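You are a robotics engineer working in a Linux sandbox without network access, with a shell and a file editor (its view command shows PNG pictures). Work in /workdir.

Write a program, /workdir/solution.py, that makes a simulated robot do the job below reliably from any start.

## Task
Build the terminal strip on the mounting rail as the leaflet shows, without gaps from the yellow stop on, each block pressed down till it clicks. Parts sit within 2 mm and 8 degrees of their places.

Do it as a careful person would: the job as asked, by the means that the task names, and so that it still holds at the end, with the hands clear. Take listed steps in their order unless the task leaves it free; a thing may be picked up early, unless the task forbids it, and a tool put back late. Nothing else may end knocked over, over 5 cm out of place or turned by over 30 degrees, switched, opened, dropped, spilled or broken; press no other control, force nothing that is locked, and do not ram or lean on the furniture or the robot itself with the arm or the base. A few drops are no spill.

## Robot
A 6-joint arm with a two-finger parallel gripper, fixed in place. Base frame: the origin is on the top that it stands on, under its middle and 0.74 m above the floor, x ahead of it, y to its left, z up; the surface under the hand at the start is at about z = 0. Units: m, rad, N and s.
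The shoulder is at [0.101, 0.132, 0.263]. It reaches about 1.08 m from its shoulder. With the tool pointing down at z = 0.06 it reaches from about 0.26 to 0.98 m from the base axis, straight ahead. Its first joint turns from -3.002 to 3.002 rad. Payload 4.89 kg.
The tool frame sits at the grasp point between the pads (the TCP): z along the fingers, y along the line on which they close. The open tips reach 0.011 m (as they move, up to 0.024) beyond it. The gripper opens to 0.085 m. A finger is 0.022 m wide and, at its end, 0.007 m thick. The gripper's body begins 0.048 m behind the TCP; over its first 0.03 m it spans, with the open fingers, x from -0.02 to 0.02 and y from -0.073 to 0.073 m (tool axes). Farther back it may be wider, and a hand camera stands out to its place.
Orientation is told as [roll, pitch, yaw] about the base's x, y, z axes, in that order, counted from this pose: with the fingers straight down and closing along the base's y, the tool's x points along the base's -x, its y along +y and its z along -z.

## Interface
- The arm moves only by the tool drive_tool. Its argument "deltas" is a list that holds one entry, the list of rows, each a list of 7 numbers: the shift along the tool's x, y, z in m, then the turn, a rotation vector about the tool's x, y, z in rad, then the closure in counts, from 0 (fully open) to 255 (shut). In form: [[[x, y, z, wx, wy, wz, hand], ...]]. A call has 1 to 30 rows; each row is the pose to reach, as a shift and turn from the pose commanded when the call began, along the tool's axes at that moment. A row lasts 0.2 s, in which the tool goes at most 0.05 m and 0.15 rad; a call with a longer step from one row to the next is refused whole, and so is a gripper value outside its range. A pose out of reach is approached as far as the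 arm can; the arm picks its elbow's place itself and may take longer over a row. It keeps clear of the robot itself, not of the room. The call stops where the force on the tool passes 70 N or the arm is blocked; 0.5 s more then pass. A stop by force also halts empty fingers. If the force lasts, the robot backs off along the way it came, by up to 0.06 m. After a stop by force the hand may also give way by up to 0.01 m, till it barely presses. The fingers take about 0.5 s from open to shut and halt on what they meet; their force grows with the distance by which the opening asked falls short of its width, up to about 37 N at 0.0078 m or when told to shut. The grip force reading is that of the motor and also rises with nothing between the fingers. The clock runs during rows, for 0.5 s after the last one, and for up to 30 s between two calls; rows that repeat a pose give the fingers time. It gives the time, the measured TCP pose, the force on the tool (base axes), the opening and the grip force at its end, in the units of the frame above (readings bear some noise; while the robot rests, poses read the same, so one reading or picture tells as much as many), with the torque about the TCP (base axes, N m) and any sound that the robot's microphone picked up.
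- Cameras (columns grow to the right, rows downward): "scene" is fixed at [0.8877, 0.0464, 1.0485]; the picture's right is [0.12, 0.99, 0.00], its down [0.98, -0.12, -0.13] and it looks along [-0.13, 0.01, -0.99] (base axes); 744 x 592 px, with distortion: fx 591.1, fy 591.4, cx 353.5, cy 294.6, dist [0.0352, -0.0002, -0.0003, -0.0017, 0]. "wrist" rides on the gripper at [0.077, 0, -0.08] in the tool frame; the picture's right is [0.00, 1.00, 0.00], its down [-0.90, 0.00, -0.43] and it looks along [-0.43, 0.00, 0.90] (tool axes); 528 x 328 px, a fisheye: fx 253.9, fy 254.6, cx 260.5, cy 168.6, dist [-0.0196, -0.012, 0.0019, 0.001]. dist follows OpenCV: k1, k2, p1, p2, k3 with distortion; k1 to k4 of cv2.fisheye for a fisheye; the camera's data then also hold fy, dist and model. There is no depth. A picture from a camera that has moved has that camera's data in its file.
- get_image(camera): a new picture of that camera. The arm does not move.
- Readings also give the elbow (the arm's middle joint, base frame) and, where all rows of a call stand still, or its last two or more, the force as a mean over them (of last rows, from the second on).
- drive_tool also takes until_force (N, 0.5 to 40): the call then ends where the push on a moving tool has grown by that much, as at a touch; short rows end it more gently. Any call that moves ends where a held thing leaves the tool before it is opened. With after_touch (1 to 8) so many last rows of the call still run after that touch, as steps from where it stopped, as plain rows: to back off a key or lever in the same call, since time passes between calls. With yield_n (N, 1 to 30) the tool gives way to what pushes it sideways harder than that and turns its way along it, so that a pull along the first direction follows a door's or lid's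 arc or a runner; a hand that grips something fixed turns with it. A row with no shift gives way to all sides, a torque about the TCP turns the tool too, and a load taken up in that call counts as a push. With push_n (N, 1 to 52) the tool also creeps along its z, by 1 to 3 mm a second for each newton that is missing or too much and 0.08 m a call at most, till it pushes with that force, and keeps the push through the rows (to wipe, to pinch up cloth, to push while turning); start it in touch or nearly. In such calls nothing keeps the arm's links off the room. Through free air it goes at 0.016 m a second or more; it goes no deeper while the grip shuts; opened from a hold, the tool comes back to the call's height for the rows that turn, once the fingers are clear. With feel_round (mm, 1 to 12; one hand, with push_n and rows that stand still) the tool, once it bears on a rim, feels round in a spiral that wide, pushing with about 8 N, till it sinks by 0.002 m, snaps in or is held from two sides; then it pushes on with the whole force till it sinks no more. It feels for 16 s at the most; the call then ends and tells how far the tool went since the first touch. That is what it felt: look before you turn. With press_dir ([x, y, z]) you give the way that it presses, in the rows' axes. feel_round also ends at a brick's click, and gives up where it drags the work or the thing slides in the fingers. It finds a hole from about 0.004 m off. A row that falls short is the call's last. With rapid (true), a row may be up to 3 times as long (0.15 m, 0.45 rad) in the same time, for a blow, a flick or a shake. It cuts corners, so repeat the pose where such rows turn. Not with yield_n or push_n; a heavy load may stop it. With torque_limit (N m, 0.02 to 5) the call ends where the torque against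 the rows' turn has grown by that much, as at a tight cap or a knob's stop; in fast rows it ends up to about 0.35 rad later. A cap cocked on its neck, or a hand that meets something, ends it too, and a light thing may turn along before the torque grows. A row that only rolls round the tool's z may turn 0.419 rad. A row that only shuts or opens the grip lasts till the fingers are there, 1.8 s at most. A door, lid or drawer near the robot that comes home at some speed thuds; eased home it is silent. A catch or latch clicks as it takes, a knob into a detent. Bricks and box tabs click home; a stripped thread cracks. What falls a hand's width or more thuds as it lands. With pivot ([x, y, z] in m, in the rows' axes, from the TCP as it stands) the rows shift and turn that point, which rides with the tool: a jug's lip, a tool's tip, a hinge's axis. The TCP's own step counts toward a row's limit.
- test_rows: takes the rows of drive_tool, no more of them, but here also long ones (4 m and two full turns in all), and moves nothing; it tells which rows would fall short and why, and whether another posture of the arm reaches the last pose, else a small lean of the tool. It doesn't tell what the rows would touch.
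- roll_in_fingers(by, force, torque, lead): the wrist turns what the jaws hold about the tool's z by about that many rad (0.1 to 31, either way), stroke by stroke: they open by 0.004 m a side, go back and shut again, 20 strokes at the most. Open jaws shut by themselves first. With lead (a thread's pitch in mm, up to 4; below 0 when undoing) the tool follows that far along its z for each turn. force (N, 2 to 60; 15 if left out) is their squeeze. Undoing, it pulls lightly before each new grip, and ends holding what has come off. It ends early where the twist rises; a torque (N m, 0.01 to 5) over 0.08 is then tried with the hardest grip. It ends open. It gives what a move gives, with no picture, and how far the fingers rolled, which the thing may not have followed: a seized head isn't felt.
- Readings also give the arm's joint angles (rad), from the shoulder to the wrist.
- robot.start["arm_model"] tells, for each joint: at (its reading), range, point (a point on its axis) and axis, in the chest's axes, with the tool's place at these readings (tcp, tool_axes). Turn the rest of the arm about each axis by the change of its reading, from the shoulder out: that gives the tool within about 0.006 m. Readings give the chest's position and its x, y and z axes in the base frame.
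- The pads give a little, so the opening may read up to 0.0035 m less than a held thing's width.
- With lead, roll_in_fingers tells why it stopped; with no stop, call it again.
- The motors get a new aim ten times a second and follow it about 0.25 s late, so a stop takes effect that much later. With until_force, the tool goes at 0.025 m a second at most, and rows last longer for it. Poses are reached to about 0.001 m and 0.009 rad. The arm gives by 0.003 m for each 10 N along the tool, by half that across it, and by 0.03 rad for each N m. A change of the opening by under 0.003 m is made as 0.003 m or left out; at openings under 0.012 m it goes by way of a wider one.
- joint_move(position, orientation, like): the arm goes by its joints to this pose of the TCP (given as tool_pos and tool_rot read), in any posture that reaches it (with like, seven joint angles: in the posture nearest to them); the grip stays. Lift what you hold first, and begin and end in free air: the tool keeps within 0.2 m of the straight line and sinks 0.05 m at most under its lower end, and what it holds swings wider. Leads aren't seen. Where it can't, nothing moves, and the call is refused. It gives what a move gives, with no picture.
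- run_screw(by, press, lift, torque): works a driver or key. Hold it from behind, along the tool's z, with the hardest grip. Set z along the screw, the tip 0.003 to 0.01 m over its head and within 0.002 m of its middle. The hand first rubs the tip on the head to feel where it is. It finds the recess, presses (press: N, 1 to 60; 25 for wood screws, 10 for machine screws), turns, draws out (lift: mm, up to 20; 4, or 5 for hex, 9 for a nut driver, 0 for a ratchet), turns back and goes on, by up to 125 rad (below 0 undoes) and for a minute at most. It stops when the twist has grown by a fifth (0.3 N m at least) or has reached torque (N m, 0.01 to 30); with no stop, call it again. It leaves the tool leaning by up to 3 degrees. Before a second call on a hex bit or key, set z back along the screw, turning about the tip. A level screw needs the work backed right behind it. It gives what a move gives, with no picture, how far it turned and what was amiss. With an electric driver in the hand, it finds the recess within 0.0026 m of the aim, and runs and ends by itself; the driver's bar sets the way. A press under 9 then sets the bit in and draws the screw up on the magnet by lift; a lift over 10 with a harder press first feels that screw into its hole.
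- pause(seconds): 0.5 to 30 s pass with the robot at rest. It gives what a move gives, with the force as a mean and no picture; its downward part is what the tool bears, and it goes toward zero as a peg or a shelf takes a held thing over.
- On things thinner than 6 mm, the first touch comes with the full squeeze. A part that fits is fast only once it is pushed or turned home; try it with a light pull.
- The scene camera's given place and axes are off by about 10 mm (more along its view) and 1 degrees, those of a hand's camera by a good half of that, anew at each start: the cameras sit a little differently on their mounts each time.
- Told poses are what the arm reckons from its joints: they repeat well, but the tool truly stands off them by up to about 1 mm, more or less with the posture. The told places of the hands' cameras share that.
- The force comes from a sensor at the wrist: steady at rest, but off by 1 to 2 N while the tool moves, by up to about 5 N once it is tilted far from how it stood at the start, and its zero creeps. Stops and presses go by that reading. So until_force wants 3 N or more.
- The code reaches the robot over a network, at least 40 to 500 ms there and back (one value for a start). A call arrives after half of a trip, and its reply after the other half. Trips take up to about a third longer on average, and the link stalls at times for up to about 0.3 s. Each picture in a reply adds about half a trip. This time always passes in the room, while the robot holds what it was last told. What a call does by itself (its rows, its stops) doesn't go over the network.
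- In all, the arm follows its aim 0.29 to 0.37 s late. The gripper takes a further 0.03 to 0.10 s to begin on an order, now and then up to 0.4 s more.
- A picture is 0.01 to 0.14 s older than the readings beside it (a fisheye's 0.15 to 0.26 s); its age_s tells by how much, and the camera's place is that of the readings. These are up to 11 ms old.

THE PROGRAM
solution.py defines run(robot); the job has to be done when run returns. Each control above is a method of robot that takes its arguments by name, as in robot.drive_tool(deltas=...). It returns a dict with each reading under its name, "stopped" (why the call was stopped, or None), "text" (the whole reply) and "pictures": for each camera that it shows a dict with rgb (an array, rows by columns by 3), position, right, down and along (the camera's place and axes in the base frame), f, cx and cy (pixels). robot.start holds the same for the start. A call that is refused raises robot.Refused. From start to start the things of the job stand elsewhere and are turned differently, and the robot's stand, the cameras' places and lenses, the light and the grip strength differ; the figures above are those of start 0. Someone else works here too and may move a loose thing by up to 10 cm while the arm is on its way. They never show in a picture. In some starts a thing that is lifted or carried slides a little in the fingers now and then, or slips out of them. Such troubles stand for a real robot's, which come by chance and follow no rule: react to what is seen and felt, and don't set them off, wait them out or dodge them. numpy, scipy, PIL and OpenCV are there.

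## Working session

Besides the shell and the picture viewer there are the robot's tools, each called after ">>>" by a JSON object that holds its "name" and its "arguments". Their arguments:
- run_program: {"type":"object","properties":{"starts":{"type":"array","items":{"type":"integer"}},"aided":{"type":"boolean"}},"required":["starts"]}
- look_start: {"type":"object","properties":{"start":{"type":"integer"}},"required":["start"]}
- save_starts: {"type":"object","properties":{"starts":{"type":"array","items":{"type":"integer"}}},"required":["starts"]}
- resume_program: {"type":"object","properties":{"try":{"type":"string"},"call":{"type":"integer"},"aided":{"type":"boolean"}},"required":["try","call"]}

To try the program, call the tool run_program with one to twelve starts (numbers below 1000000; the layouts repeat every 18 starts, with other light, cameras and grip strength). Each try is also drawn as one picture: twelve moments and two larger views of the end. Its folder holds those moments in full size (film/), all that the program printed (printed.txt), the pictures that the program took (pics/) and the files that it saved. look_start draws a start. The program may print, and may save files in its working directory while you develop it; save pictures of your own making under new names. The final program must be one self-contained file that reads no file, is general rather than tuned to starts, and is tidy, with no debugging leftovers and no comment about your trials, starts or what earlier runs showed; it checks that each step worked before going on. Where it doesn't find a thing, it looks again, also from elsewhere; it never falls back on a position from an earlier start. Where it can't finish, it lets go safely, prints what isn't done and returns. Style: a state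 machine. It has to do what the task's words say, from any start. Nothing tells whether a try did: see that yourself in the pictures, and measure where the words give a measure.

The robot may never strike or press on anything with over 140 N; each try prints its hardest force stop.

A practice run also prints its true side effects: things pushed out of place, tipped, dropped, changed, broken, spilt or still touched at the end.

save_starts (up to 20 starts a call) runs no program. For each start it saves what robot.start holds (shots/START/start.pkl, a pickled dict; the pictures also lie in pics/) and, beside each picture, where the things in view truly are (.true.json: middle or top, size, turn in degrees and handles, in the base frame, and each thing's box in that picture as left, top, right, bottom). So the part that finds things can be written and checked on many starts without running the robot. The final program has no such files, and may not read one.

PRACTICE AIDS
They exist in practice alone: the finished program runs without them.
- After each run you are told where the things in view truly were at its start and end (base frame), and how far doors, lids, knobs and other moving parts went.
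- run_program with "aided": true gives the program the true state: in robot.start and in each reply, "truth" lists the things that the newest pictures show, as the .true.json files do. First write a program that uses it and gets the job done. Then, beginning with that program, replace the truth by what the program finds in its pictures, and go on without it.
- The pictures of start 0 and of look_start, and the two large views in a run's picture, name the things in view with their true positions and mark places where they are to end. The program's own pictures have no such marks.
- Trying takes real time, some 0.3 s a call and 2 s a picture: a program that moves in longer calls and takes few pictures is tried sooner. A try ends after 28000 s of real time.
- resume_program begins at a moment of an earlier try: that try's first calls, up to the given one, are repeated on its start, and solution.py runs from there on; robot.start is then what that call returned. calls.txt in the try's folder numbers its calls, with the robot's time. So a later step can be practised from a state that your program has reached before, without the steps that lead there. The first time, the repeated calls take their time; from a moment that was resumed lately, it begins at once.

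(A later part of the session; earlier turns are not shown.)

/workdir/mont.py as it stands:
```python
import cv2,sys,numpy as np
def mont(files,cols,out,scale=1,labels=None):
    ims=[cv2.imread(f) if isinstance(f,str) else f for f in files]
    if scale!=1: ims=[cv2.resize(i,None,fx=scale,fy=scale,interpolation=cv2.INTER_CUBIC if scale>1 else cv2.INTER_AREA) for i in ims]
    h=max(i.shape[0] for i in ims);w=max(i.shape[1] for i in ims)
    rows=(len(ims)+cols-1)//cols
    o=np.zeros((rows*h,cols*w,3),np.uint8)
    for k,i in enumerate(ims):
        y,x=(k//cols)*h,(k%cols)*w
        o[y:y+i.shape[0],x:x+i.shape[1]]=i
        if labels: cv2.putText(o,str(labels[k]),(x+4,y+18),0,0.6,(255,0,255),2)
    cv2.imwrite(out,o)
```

View /workdir/v/sc0.png

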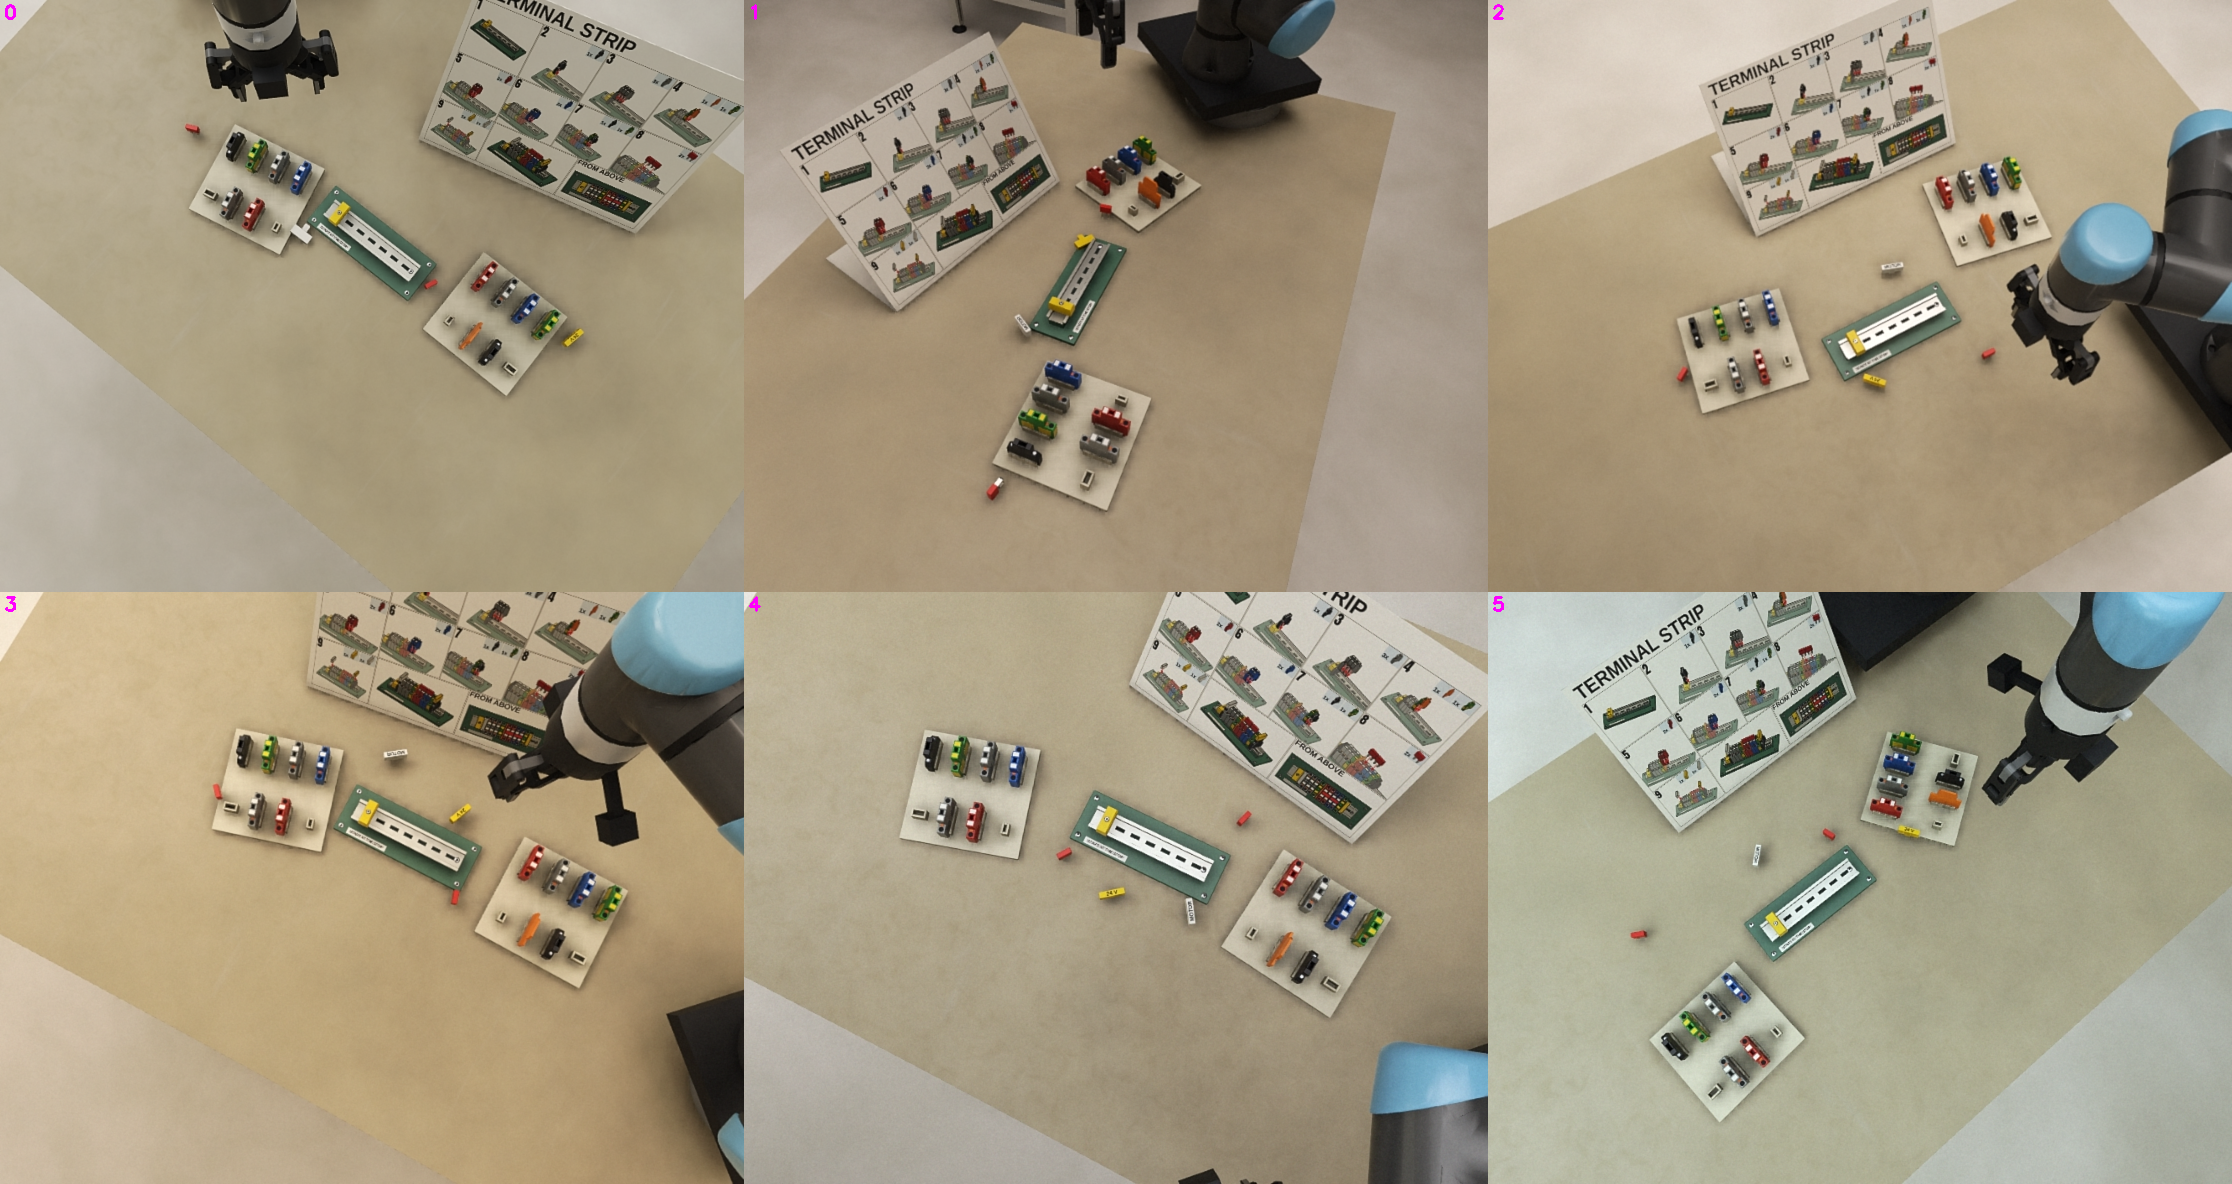

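View /workdir/v/sc1.png

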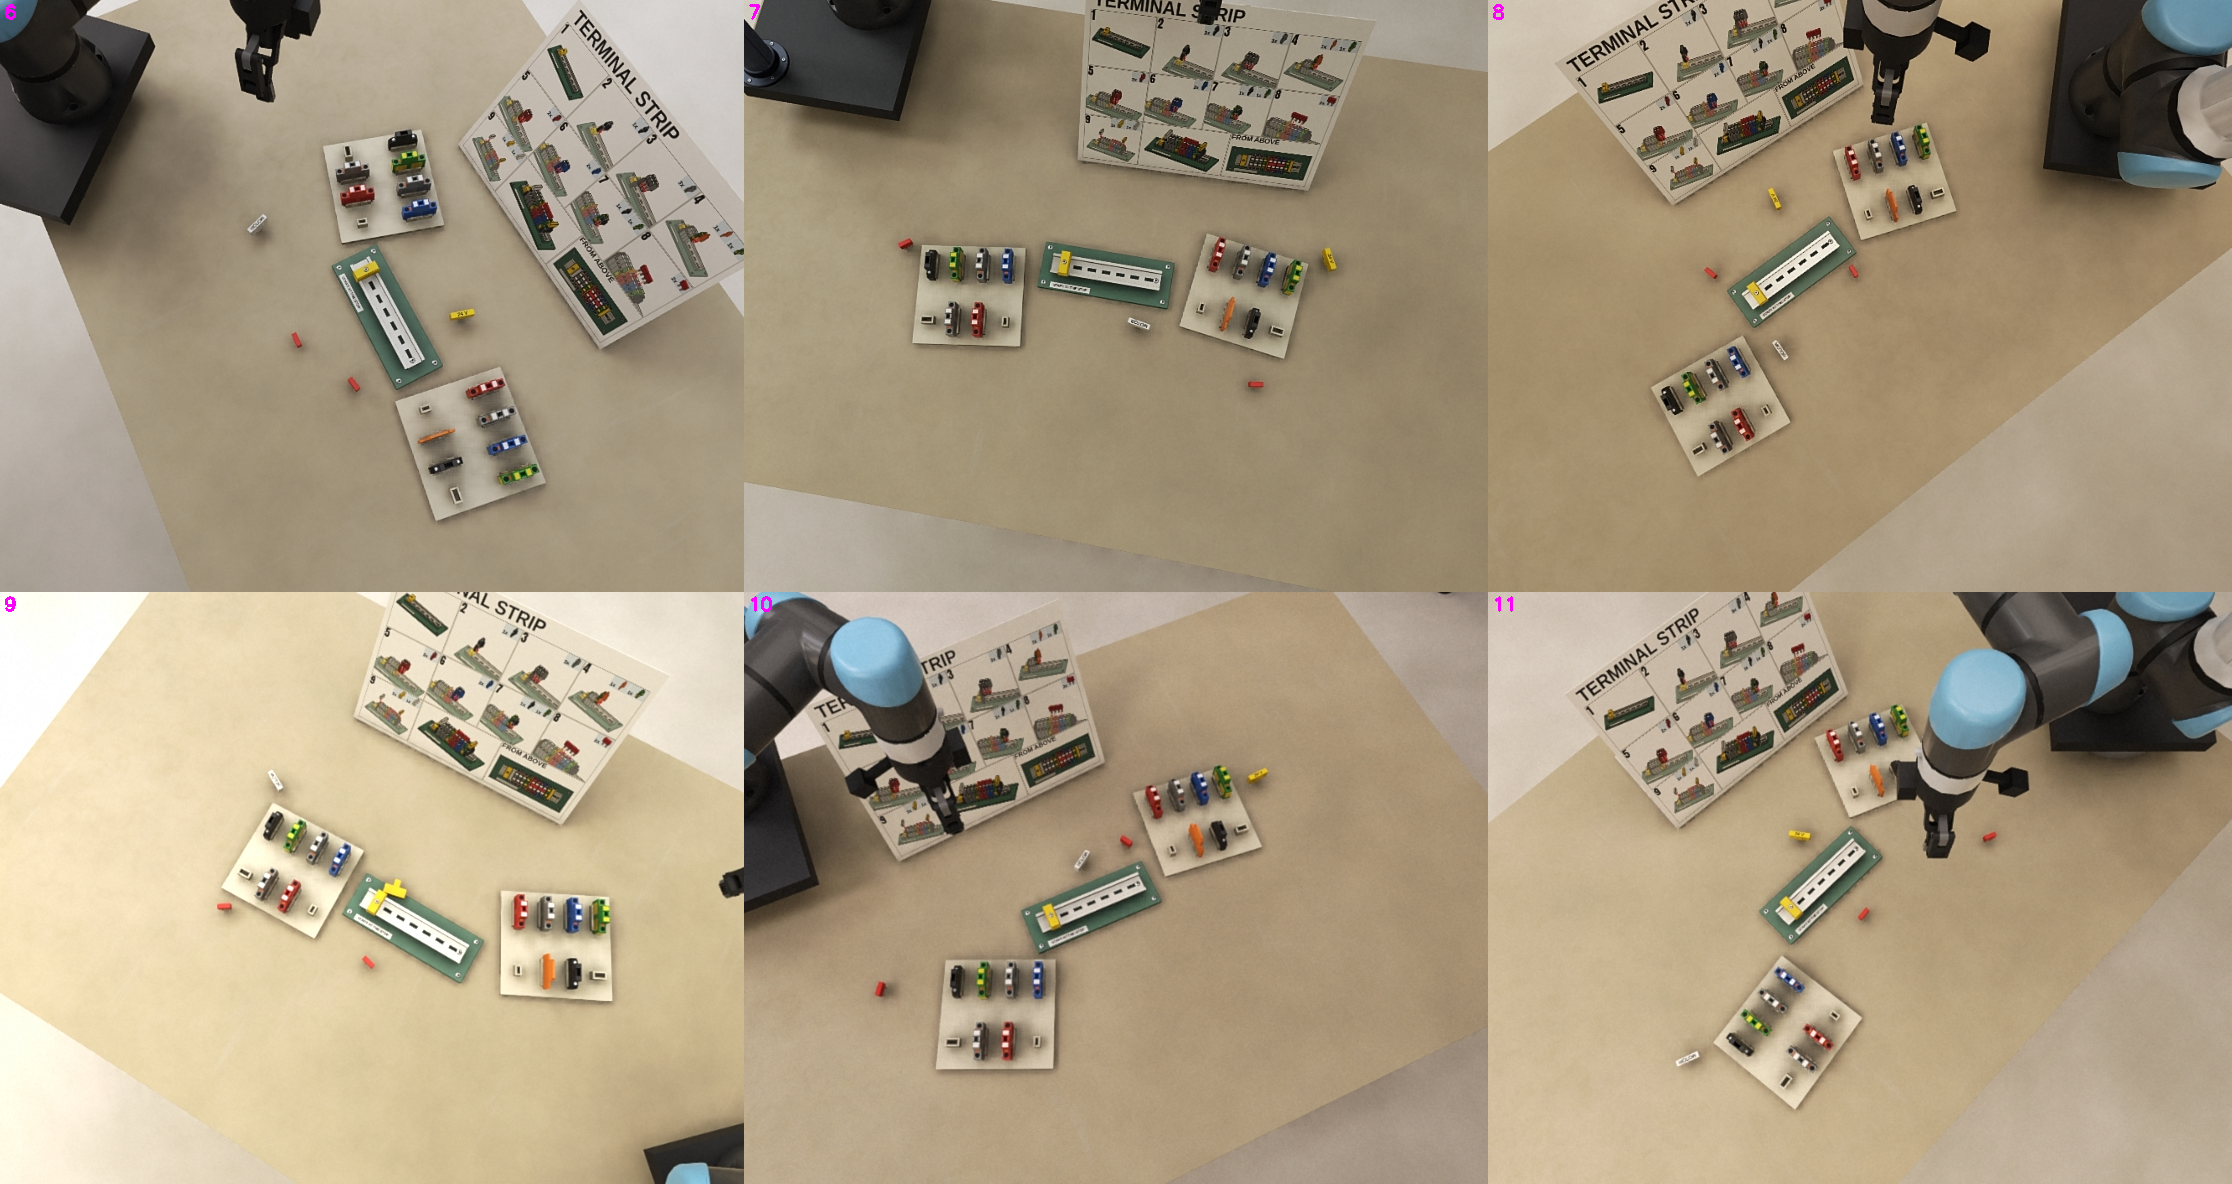

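View /workdir/v/sc2.png

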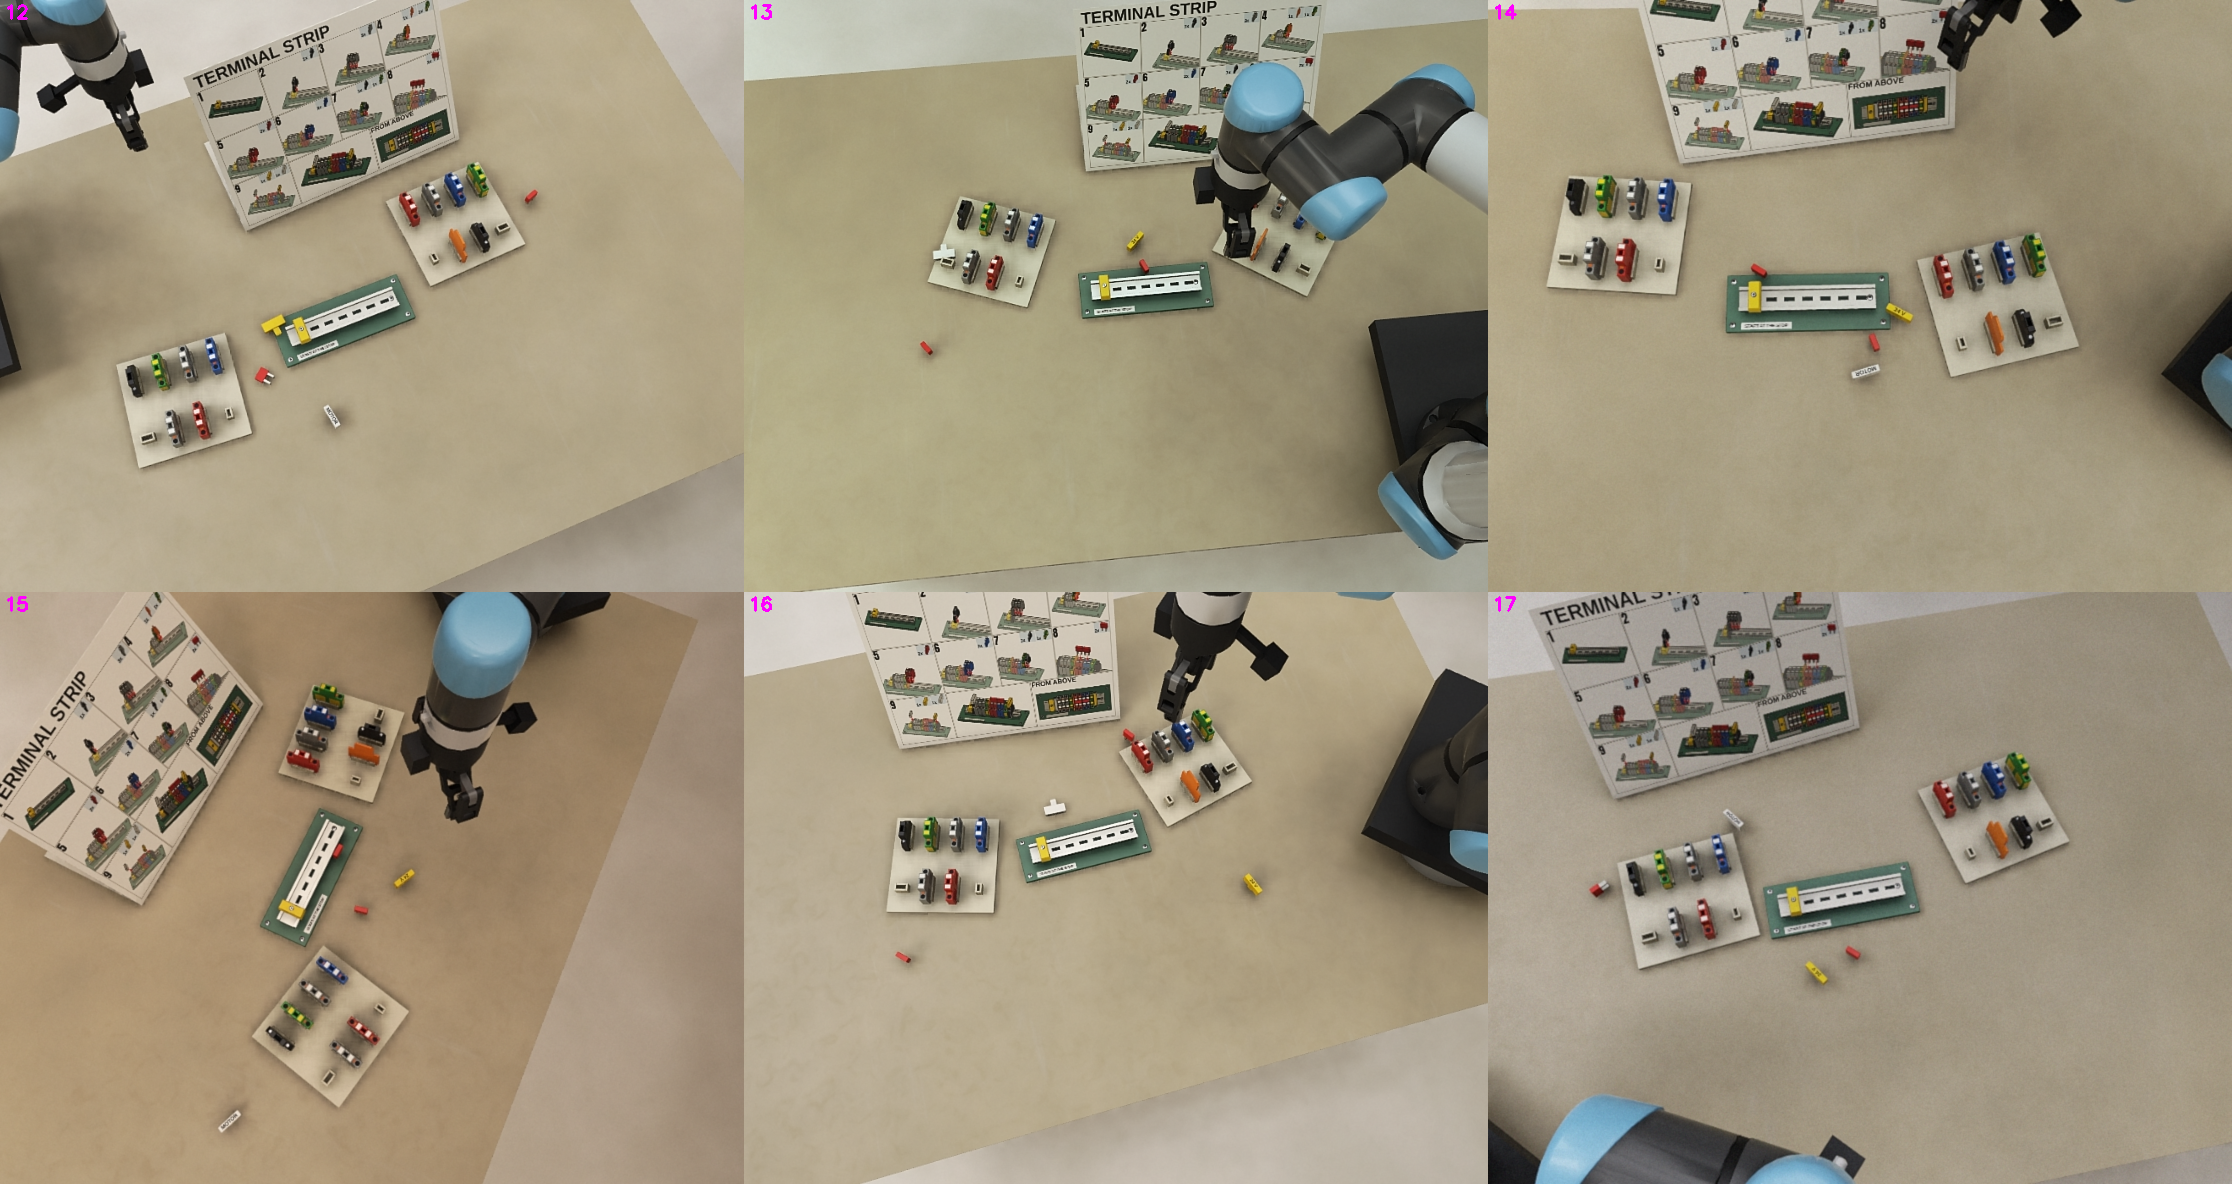

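```bash
cd /workdir; cat > base0.py <<'E'
import numpy as np, cv2, pickle, json
from scipy.spatial.transform import Rotation as Rot
R0=np.diag([-1.,1.,-1.])
def rpy2R(r): return Rot.from_euler('xyz',r).as_matrix()@R0
def R2rpy(R): return Rot.from_matrix(R@R0).as_euler('xyz')
def down(yaw): return rpy2R([0,0,yaw])
class Arm:
    def __init__(s,robot):
        s.r=robot; s.last=robot.start; s.hand=0; s.sync(); s.log=[]
    def sync(s):
        s.p=np.array(s.last['tool_pos'],float); s.R=rpy2R(s.last['tool_rot'])
    def mp(s): return np.array(s.last['tool_pos'],float)
    def mR(s): return rpy2R(s.last['tool_rot'])
    def go(s,p=None,R=None,hand=None,step=0.045,rstep=0.14,hold=0,**kw):
        p=s.p if p is None else np.array(p,float); R=s.R if R is None else R
        if hand is not None: s.hand=hand
        while True:
            d=s.R.T@(p-s.p); w=Rot.from_matrix(s.R.T@R).as_rotvec()
            n=max(1,int(np.ceil(max(np.linalg.norm(d)/step,np.linalg.norm(w)/rstep))))
            m=min(n,30-hold)
            rows=[[*map(float,d*k/n),*map(float,w*k/n),s.hand] for k in range(1,m+1)]
            if m==n: rows+=[rows[-1]]*hold
            s.last=s.r.drive_tool(deltas=[rows],**kw)
            if s.last['stopped']:
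                print('STOP',s.last['stopped']); s.sync(); return s.last
            s.p=s.p+s.R@d*m/n; s.R=s.R@Rot.from_rotvec(w*m/n).as_matrix()
            if m==n: return s.last
    def pic(s,name,cam='wrist'):
        o=s.r.get_image(camera=cam)
        pickle.dump(o,open(name+'.pkl','wb'))
        return o
    def show(s,tag=''):
        l=s.last
        print(tag,'t',l['clock'],'pos',l['tool_pos'],'err mm',np.round((s.mp()-s.p)*1e3,1),'rerr',np.round(Rot.from_matrix(s.mR()@s.R.T).as_rotvec(),4),'F',l['contact_force'],'T',l['wrist_torque'],'w',l['gripper_width'],'g',l['grasp_force'],l.get('sound',''))
CP=np.array([0.077,0,-0.08]); CA=np.array([-0.4326,0,0.9016])
def look(arm,target,dist,yaw,pitch=0.0,name=None):
    R=down(yaw)@Rot.from_rotvec([0,pitch,0]).as_matrix()
    p=np.array(target)-R@(CP+CA*dist)
    arm.go(p,R,hold=1); arm.show(name)
    return arm.pic(name)
E
cat > t1.py <<'E'
def run(robot):
    a=Arm(robot)
    print(robot.start.get('truth'))
    a.go(a.p+[0,0,-0.02]); print(a.last['text']); print({k:v for k,v in a.last.items() if k not in('text','pictures','truth')}); print(a.last['pictures'].keys())
    # start 0
    rail=np.array([0.715,0.085,0.01]); ang=np.radians(47)
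    look(a,rail,0.22,ang-np.pi/2,0,'rail_a')
    look(a,rail,0.17,ang-np.pi/2,0.2,'rail_b')
    look(a,rail,0.17,ang,0.2,'rail_c')
    a.go(a.p+[0,0,0.1])
    look(a,[0.83,0.29,0.03],0.2,ang,0.1,'trayB_a')
    look(a,[0.83,0.29,0.03],0.2,ang-np.pi/2,0.1,'trayB_b')
    a.go(a.p+[0,0,0.1])
    look(a,[0.56,-0.08,0.03],0.2,ang-np.pi/2,0.1,'trayA_b')
    look(a,[0.56,-0.08,0.03],0.2,ang,0.1,'trayA_a')
    a.go(a.p+[0,0,0.1])
    a.go([0.68,0.12,0.25],down(ang+np.pi/2))
    a.pic('leaf0')
    a.go([0.62,0.2,0.25],down(ang+np.pi/2)@Rot.from_rotvec([0,-0.5,0]).as_matrix())
    a.pic('leaf1')
    a.pic('sc','scene')
E
cat base0.py t1.py > solution.py
```

```text
(no output)
```

>>> {"name": "run_program", "arguments": {"starts": [0], "aided": true}}

```text
start 0: the program ran to its end; ended at 30 s after 23 calls; force stops 0; side effects: none; picture: runs/003_start0/film.png
truly, at the start (base frame, m): jumper bridge middle [0.441, -0.195, 0.014], turned 70.0 degrees; white group marker middle [0.646, -0.019, 0.009], turned 57.0 degrees; jumper bridge middle [0.767, 0.192, 0.014], turned -69.0 degrees; yellow group marker middle [0.885, 0.421, 0.015], turned -147.0 degrees; end stop middle [0.482, -0.122, 0.03], turned 57.0 degrees; grey terminal middle [0.531, -0.049, 0.033], turned 57.0 degrees; grey terminal middle [0.587, -0.138, 0.033], turned 57.0 degrees; grey terminal middle [0.796, 0.316, 0.033], turned 45.0 degrees; earth terminal middle [0.507, -0.085, 0.033], turned 57.0 degrees; partition plate middle [0.863, 0.247, 0.037], turned 45.0 degrees; red terminal middle [0.611, -0.102, 0.033], turned 57.0 degrees; red terminal middle [0.765, 0.285, 0.033], turned 45.0 degrees; blue terminal middle [0.555, -0.012, 0.033], turned 57.0 degrees; blue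 terminal middle [0.827, 0.347, 0.033], turned 45.0 degrees; earth terminal middle [0.859, 0.377, 0.033], turned 45.0 degrees; end stop middle [0.895, 0.278, 0.03], turned 45.0 degrees
truly, at the end (base frame, m): jumper bridge middle [0.441, -0.195, 0.014], turned 70.0 degrees; white group marker middle [0.646, -0.019, 0.009], turned 57.0 degrees; jumper bridge middle [0.767, 0.192, 0.014], turned -69.0 degrees; yellow group marker middle [0.885, 0.421, 0.015], turned -147.0 degrees; end stop middle [0.482, -0.122, 0.03], turned 57.0 degrees; grey terminal middle [0.531, -0.049, 0.033], turned 57.0 degrees; grey terminal middle [0.587, -0.138, 0.033], turned 57.0 degrees; grey terminal middle [0.796, 0.316, 0.033], turned 45.0 degrees; earth terminal middle [0.507, -0.085, 0.033], turned 57.0 degrees; partition plate middle [0.863, 0.247, 0.037], turned 45.0 degrees; red terminal middle [0.611, -0.102, 0.033], turned 57.0 degrees; red terminal middle [0.765, 0.285, 0.033], turned 45.0 degrees; blue terminal middle [0.555, -0.012, 0.033], turned 57.0 degrees; blue terminal middle [0.827, 0.347, 0.033], turned 45.0 degrees; earth terminal middle [0.859, 0.377, 0.033], turned 45.0 degrees; end stop middle [0.895, 0.278, 0.03], turned 45.0 degrees
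lt': 0, 'foot_top_z': [0.008, 0.057]}, {'name': 'blue terminal', 'centre': [0.827, 0.347, 0.033], 'size': [0.012, 0.056, 0.049], 'yaw': 45.0, 'tilt': 0, 'foot_top_z': [0.008, 0.057]}, {'name': 'earth terminal', 'centre': [0.859, 0.377, 0.033], 'size': [0.012, 0.056, 0.049], 'yaw': 45.0, 'tilt': 0, 'foot_top_z': [0.008, 0.057]}, {'name': 'end stop', 'centre': [0.895, 0.278, 0.03], 'size': [0.01, 0.05, 0.044], 'yaw': 45.0, 'tilt': 0, 'foot_top_z': [0.008, 0.052]}]
clock: 0.9
tool_pos: [0.5404, -0.0074, 0.3242]
tool_rot: [0.0, 0.001, 0.0]
contact_force: [-0.1, -0.4, 0.1]
wrist_torque: [0.04, -0.03, 0.01]
gripper_width: 0.0853
grasp_force: 0.1
joint angles: [-0.298, -0.026, 0.0, 1.913, 1.887, 1.571, -0.298]
elbow: [0.051, 0.0101, 0.6878]
joints allow a turn about the tool's z of: [3.316, -2.618]
chest position: [-0.0001, -0.0001, 0.263]
chest axes: [[1.0, 0.0, 0.0], [0.0, 1.0, 0.0], [0.0, 0.0, 1.0]]
{'stopped': None, 'clock': 0.9, 'tool_pos': [0.5404, -0.0074, 0.3242], 'tool_rot': [0.0, 0.001, 0.0], 'contact_force': [-0.1, -0.4, 0.1], 'wrist_torque': [0.04, -0.03, 0.01], 'gripper_width': 0.0853, 'grasp_force': 0.1, 'joint angles': [-0.298, -0.026, 0.0, 1.913, 1.887, 1.571, -0.298], 'elbow': [0.051, 0.0101, 0.6878], "joints allow a turn about the tool's z of": [3.316, -2.618], 'chest position': [-0.0001, -0.0001, 0.263], 'chest axes': [[1.0, 0.0, 0.0], [0.0, 1.0, 0.0], [0.0, 0.0, 1.0]]}
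dict_keys([])
rail_a t 3.3 pos [0.7015, 0.0982, 0.128] err mm [-0.2  0.8 -0.4] rerr [ 0.0027  0.0029 -0.0005] F [0.6, -0.8, 0.1] T [0.12, 0.08, 0.0] w 0.0853 g 0.0 
rail_b t 4.8 pos [0.7279, 0.0725, 0.0808] err mm [-0.2 -0.3 -0.3] rerr [-0.0006 -0.0035  0.0001] F [-0.9, -0.6, -0.1] T [0.07, -0.11, 0.01] w 0.0853 g 0.1 
rail_c t 8.2 pos [0.7276, 0.0981, 0.0811] err mm [ 0.4 -0.  -0. ] rerr [-0.0002  0.0042 -0.0029] F [1.0, 0.2, -0.9] T [-0.04, 0.13, -0.02] w 0.0853 g 0.1 
trayB_a t 11.8 pos [0.8304, 0.2906, 0.1307] err mm [ 0.   0.2 -0.1] rerr [ 0.0001 -0.0028  0.0019] F [-0.4, -0.4, -0.9] T [0.04, -0.07, 0.0] w 0.0853 g 0.1 
trayB_b t 15.3 pos [0.8305, 0.2899, 0.1311] err mm [0.1 0.3 0.3] rerr [-0.0028 -0.0001  0.0037] F [0.4, -0.9, -1.1] T [0.14, 0.06, 0.01] w 0.0853 g 0.1 
trayA_b t 19.9 pos [0.5605, -0.0801, 0.1311] err mm [0.1 0.3 0.3] rerr [-0.0028 -0.0001  0.0057] F [0.0, 0.6, -0.4] T [-0.08, 0.01, 0.03] w 0.0853 g 0.0 
trayA_a t 23.4 pos [0.5605, -0.079, 0.1303] err mm [ 0.1  0.6 -0.5] rerr [-0.0008  0.0035  0.0015] F [0.4, 0.7, -0.6] T [-0.08, 0.04, 0.0] w 0.0853 g 0.0
```

```bash
cd /workdir; ls -R runs/003_start0; cat runs/003_start0/calls.txt | cut -c1-200; python3 -c "
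from mont import *
import glob
f=sorted(glob.glob('runs/003_start0/pics/*wrist.png'))[1:]
print(f)
mont(f[:4],2,'v/a.png',2)
mont(f[4:],2,'v/b.png',1.8)
"
```

```text
runs/003_start0:
calls.txt
film
film.png
leaf0.pkl
leaf1.pkl
pics
printed.txt
rail_a.pkl
rail_b.pkl
rail_c.pkl
sc.pkl
solution.py
trayA_a.pkl
trayA_b.pkl
trayB_a.pkl
trayB_b.pkl

runs/003_start0/film:
00_0s.png
01_8s.png
02_8s.png
03_15s.png
04_15s.png
05_23s.png
06_23s.png
07_30s.png
08_30s.png
09_30s.png
10_30s.png
11_30s.png

runs/003_start0/pics:
000_scene.json
000_scene.png
000_wrist.json
000_wrist.png
003_wrist.json
003_wrist.png
005_wrist.json
005_wrist.png
008_wrist.json
008_wrist.png
011_wrist.json
011_wrist.png
014_wrist.json
014_wrist.png
017_wrist.json
017_wrist.png
020_wrist.json
020_wrist.png
023_wrist.json
023_wrist.png
026_wrist.json
026_wrist.png
027_scene.json
027_scene.png
1 0.9 s drive_tool
2 3.3 s drive_tool
3 3.4 s get_image
4 4.8 s drive_tool
5 4.9 s get_image
6 8.2 s drive_tool
7 8.3 s get_image
8 9.7 s drive_tool
9 11.8 s drive_tool
10 11.9 s get_image
11 15.3 s drive_tool
12 15.4 s get_image
13 16.8 s drive_tool
14 19.9 s drive_tool
15 20.0 s get_image
16 23.4 s drive_tool
17 23.5 s get_image
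18 24.9 s drive_tool
19 28.1 s drive_tool
20 28.1 s get_image
21 29.7 s drive_tool
22 29.9 s get_image
23 30.0 s get_image
['runs/003_start0/pics/003_wrist.png', 'runs/003_start0/pics/005_wrist.png', 'runs/003_start0/pics/008_wrist.png', 'runs/003_start0/pics/011_wrist.png', 'runs/003_start0/pics/014_wrist.png', 'runs/003_start0/pics/017_wrist.png', 'runs/003_start0/pics/020_wrist.png', 'runs/003_start0/pics/023_wrist.png', 'runs/003_start0/pics/026_wrist.png']
```

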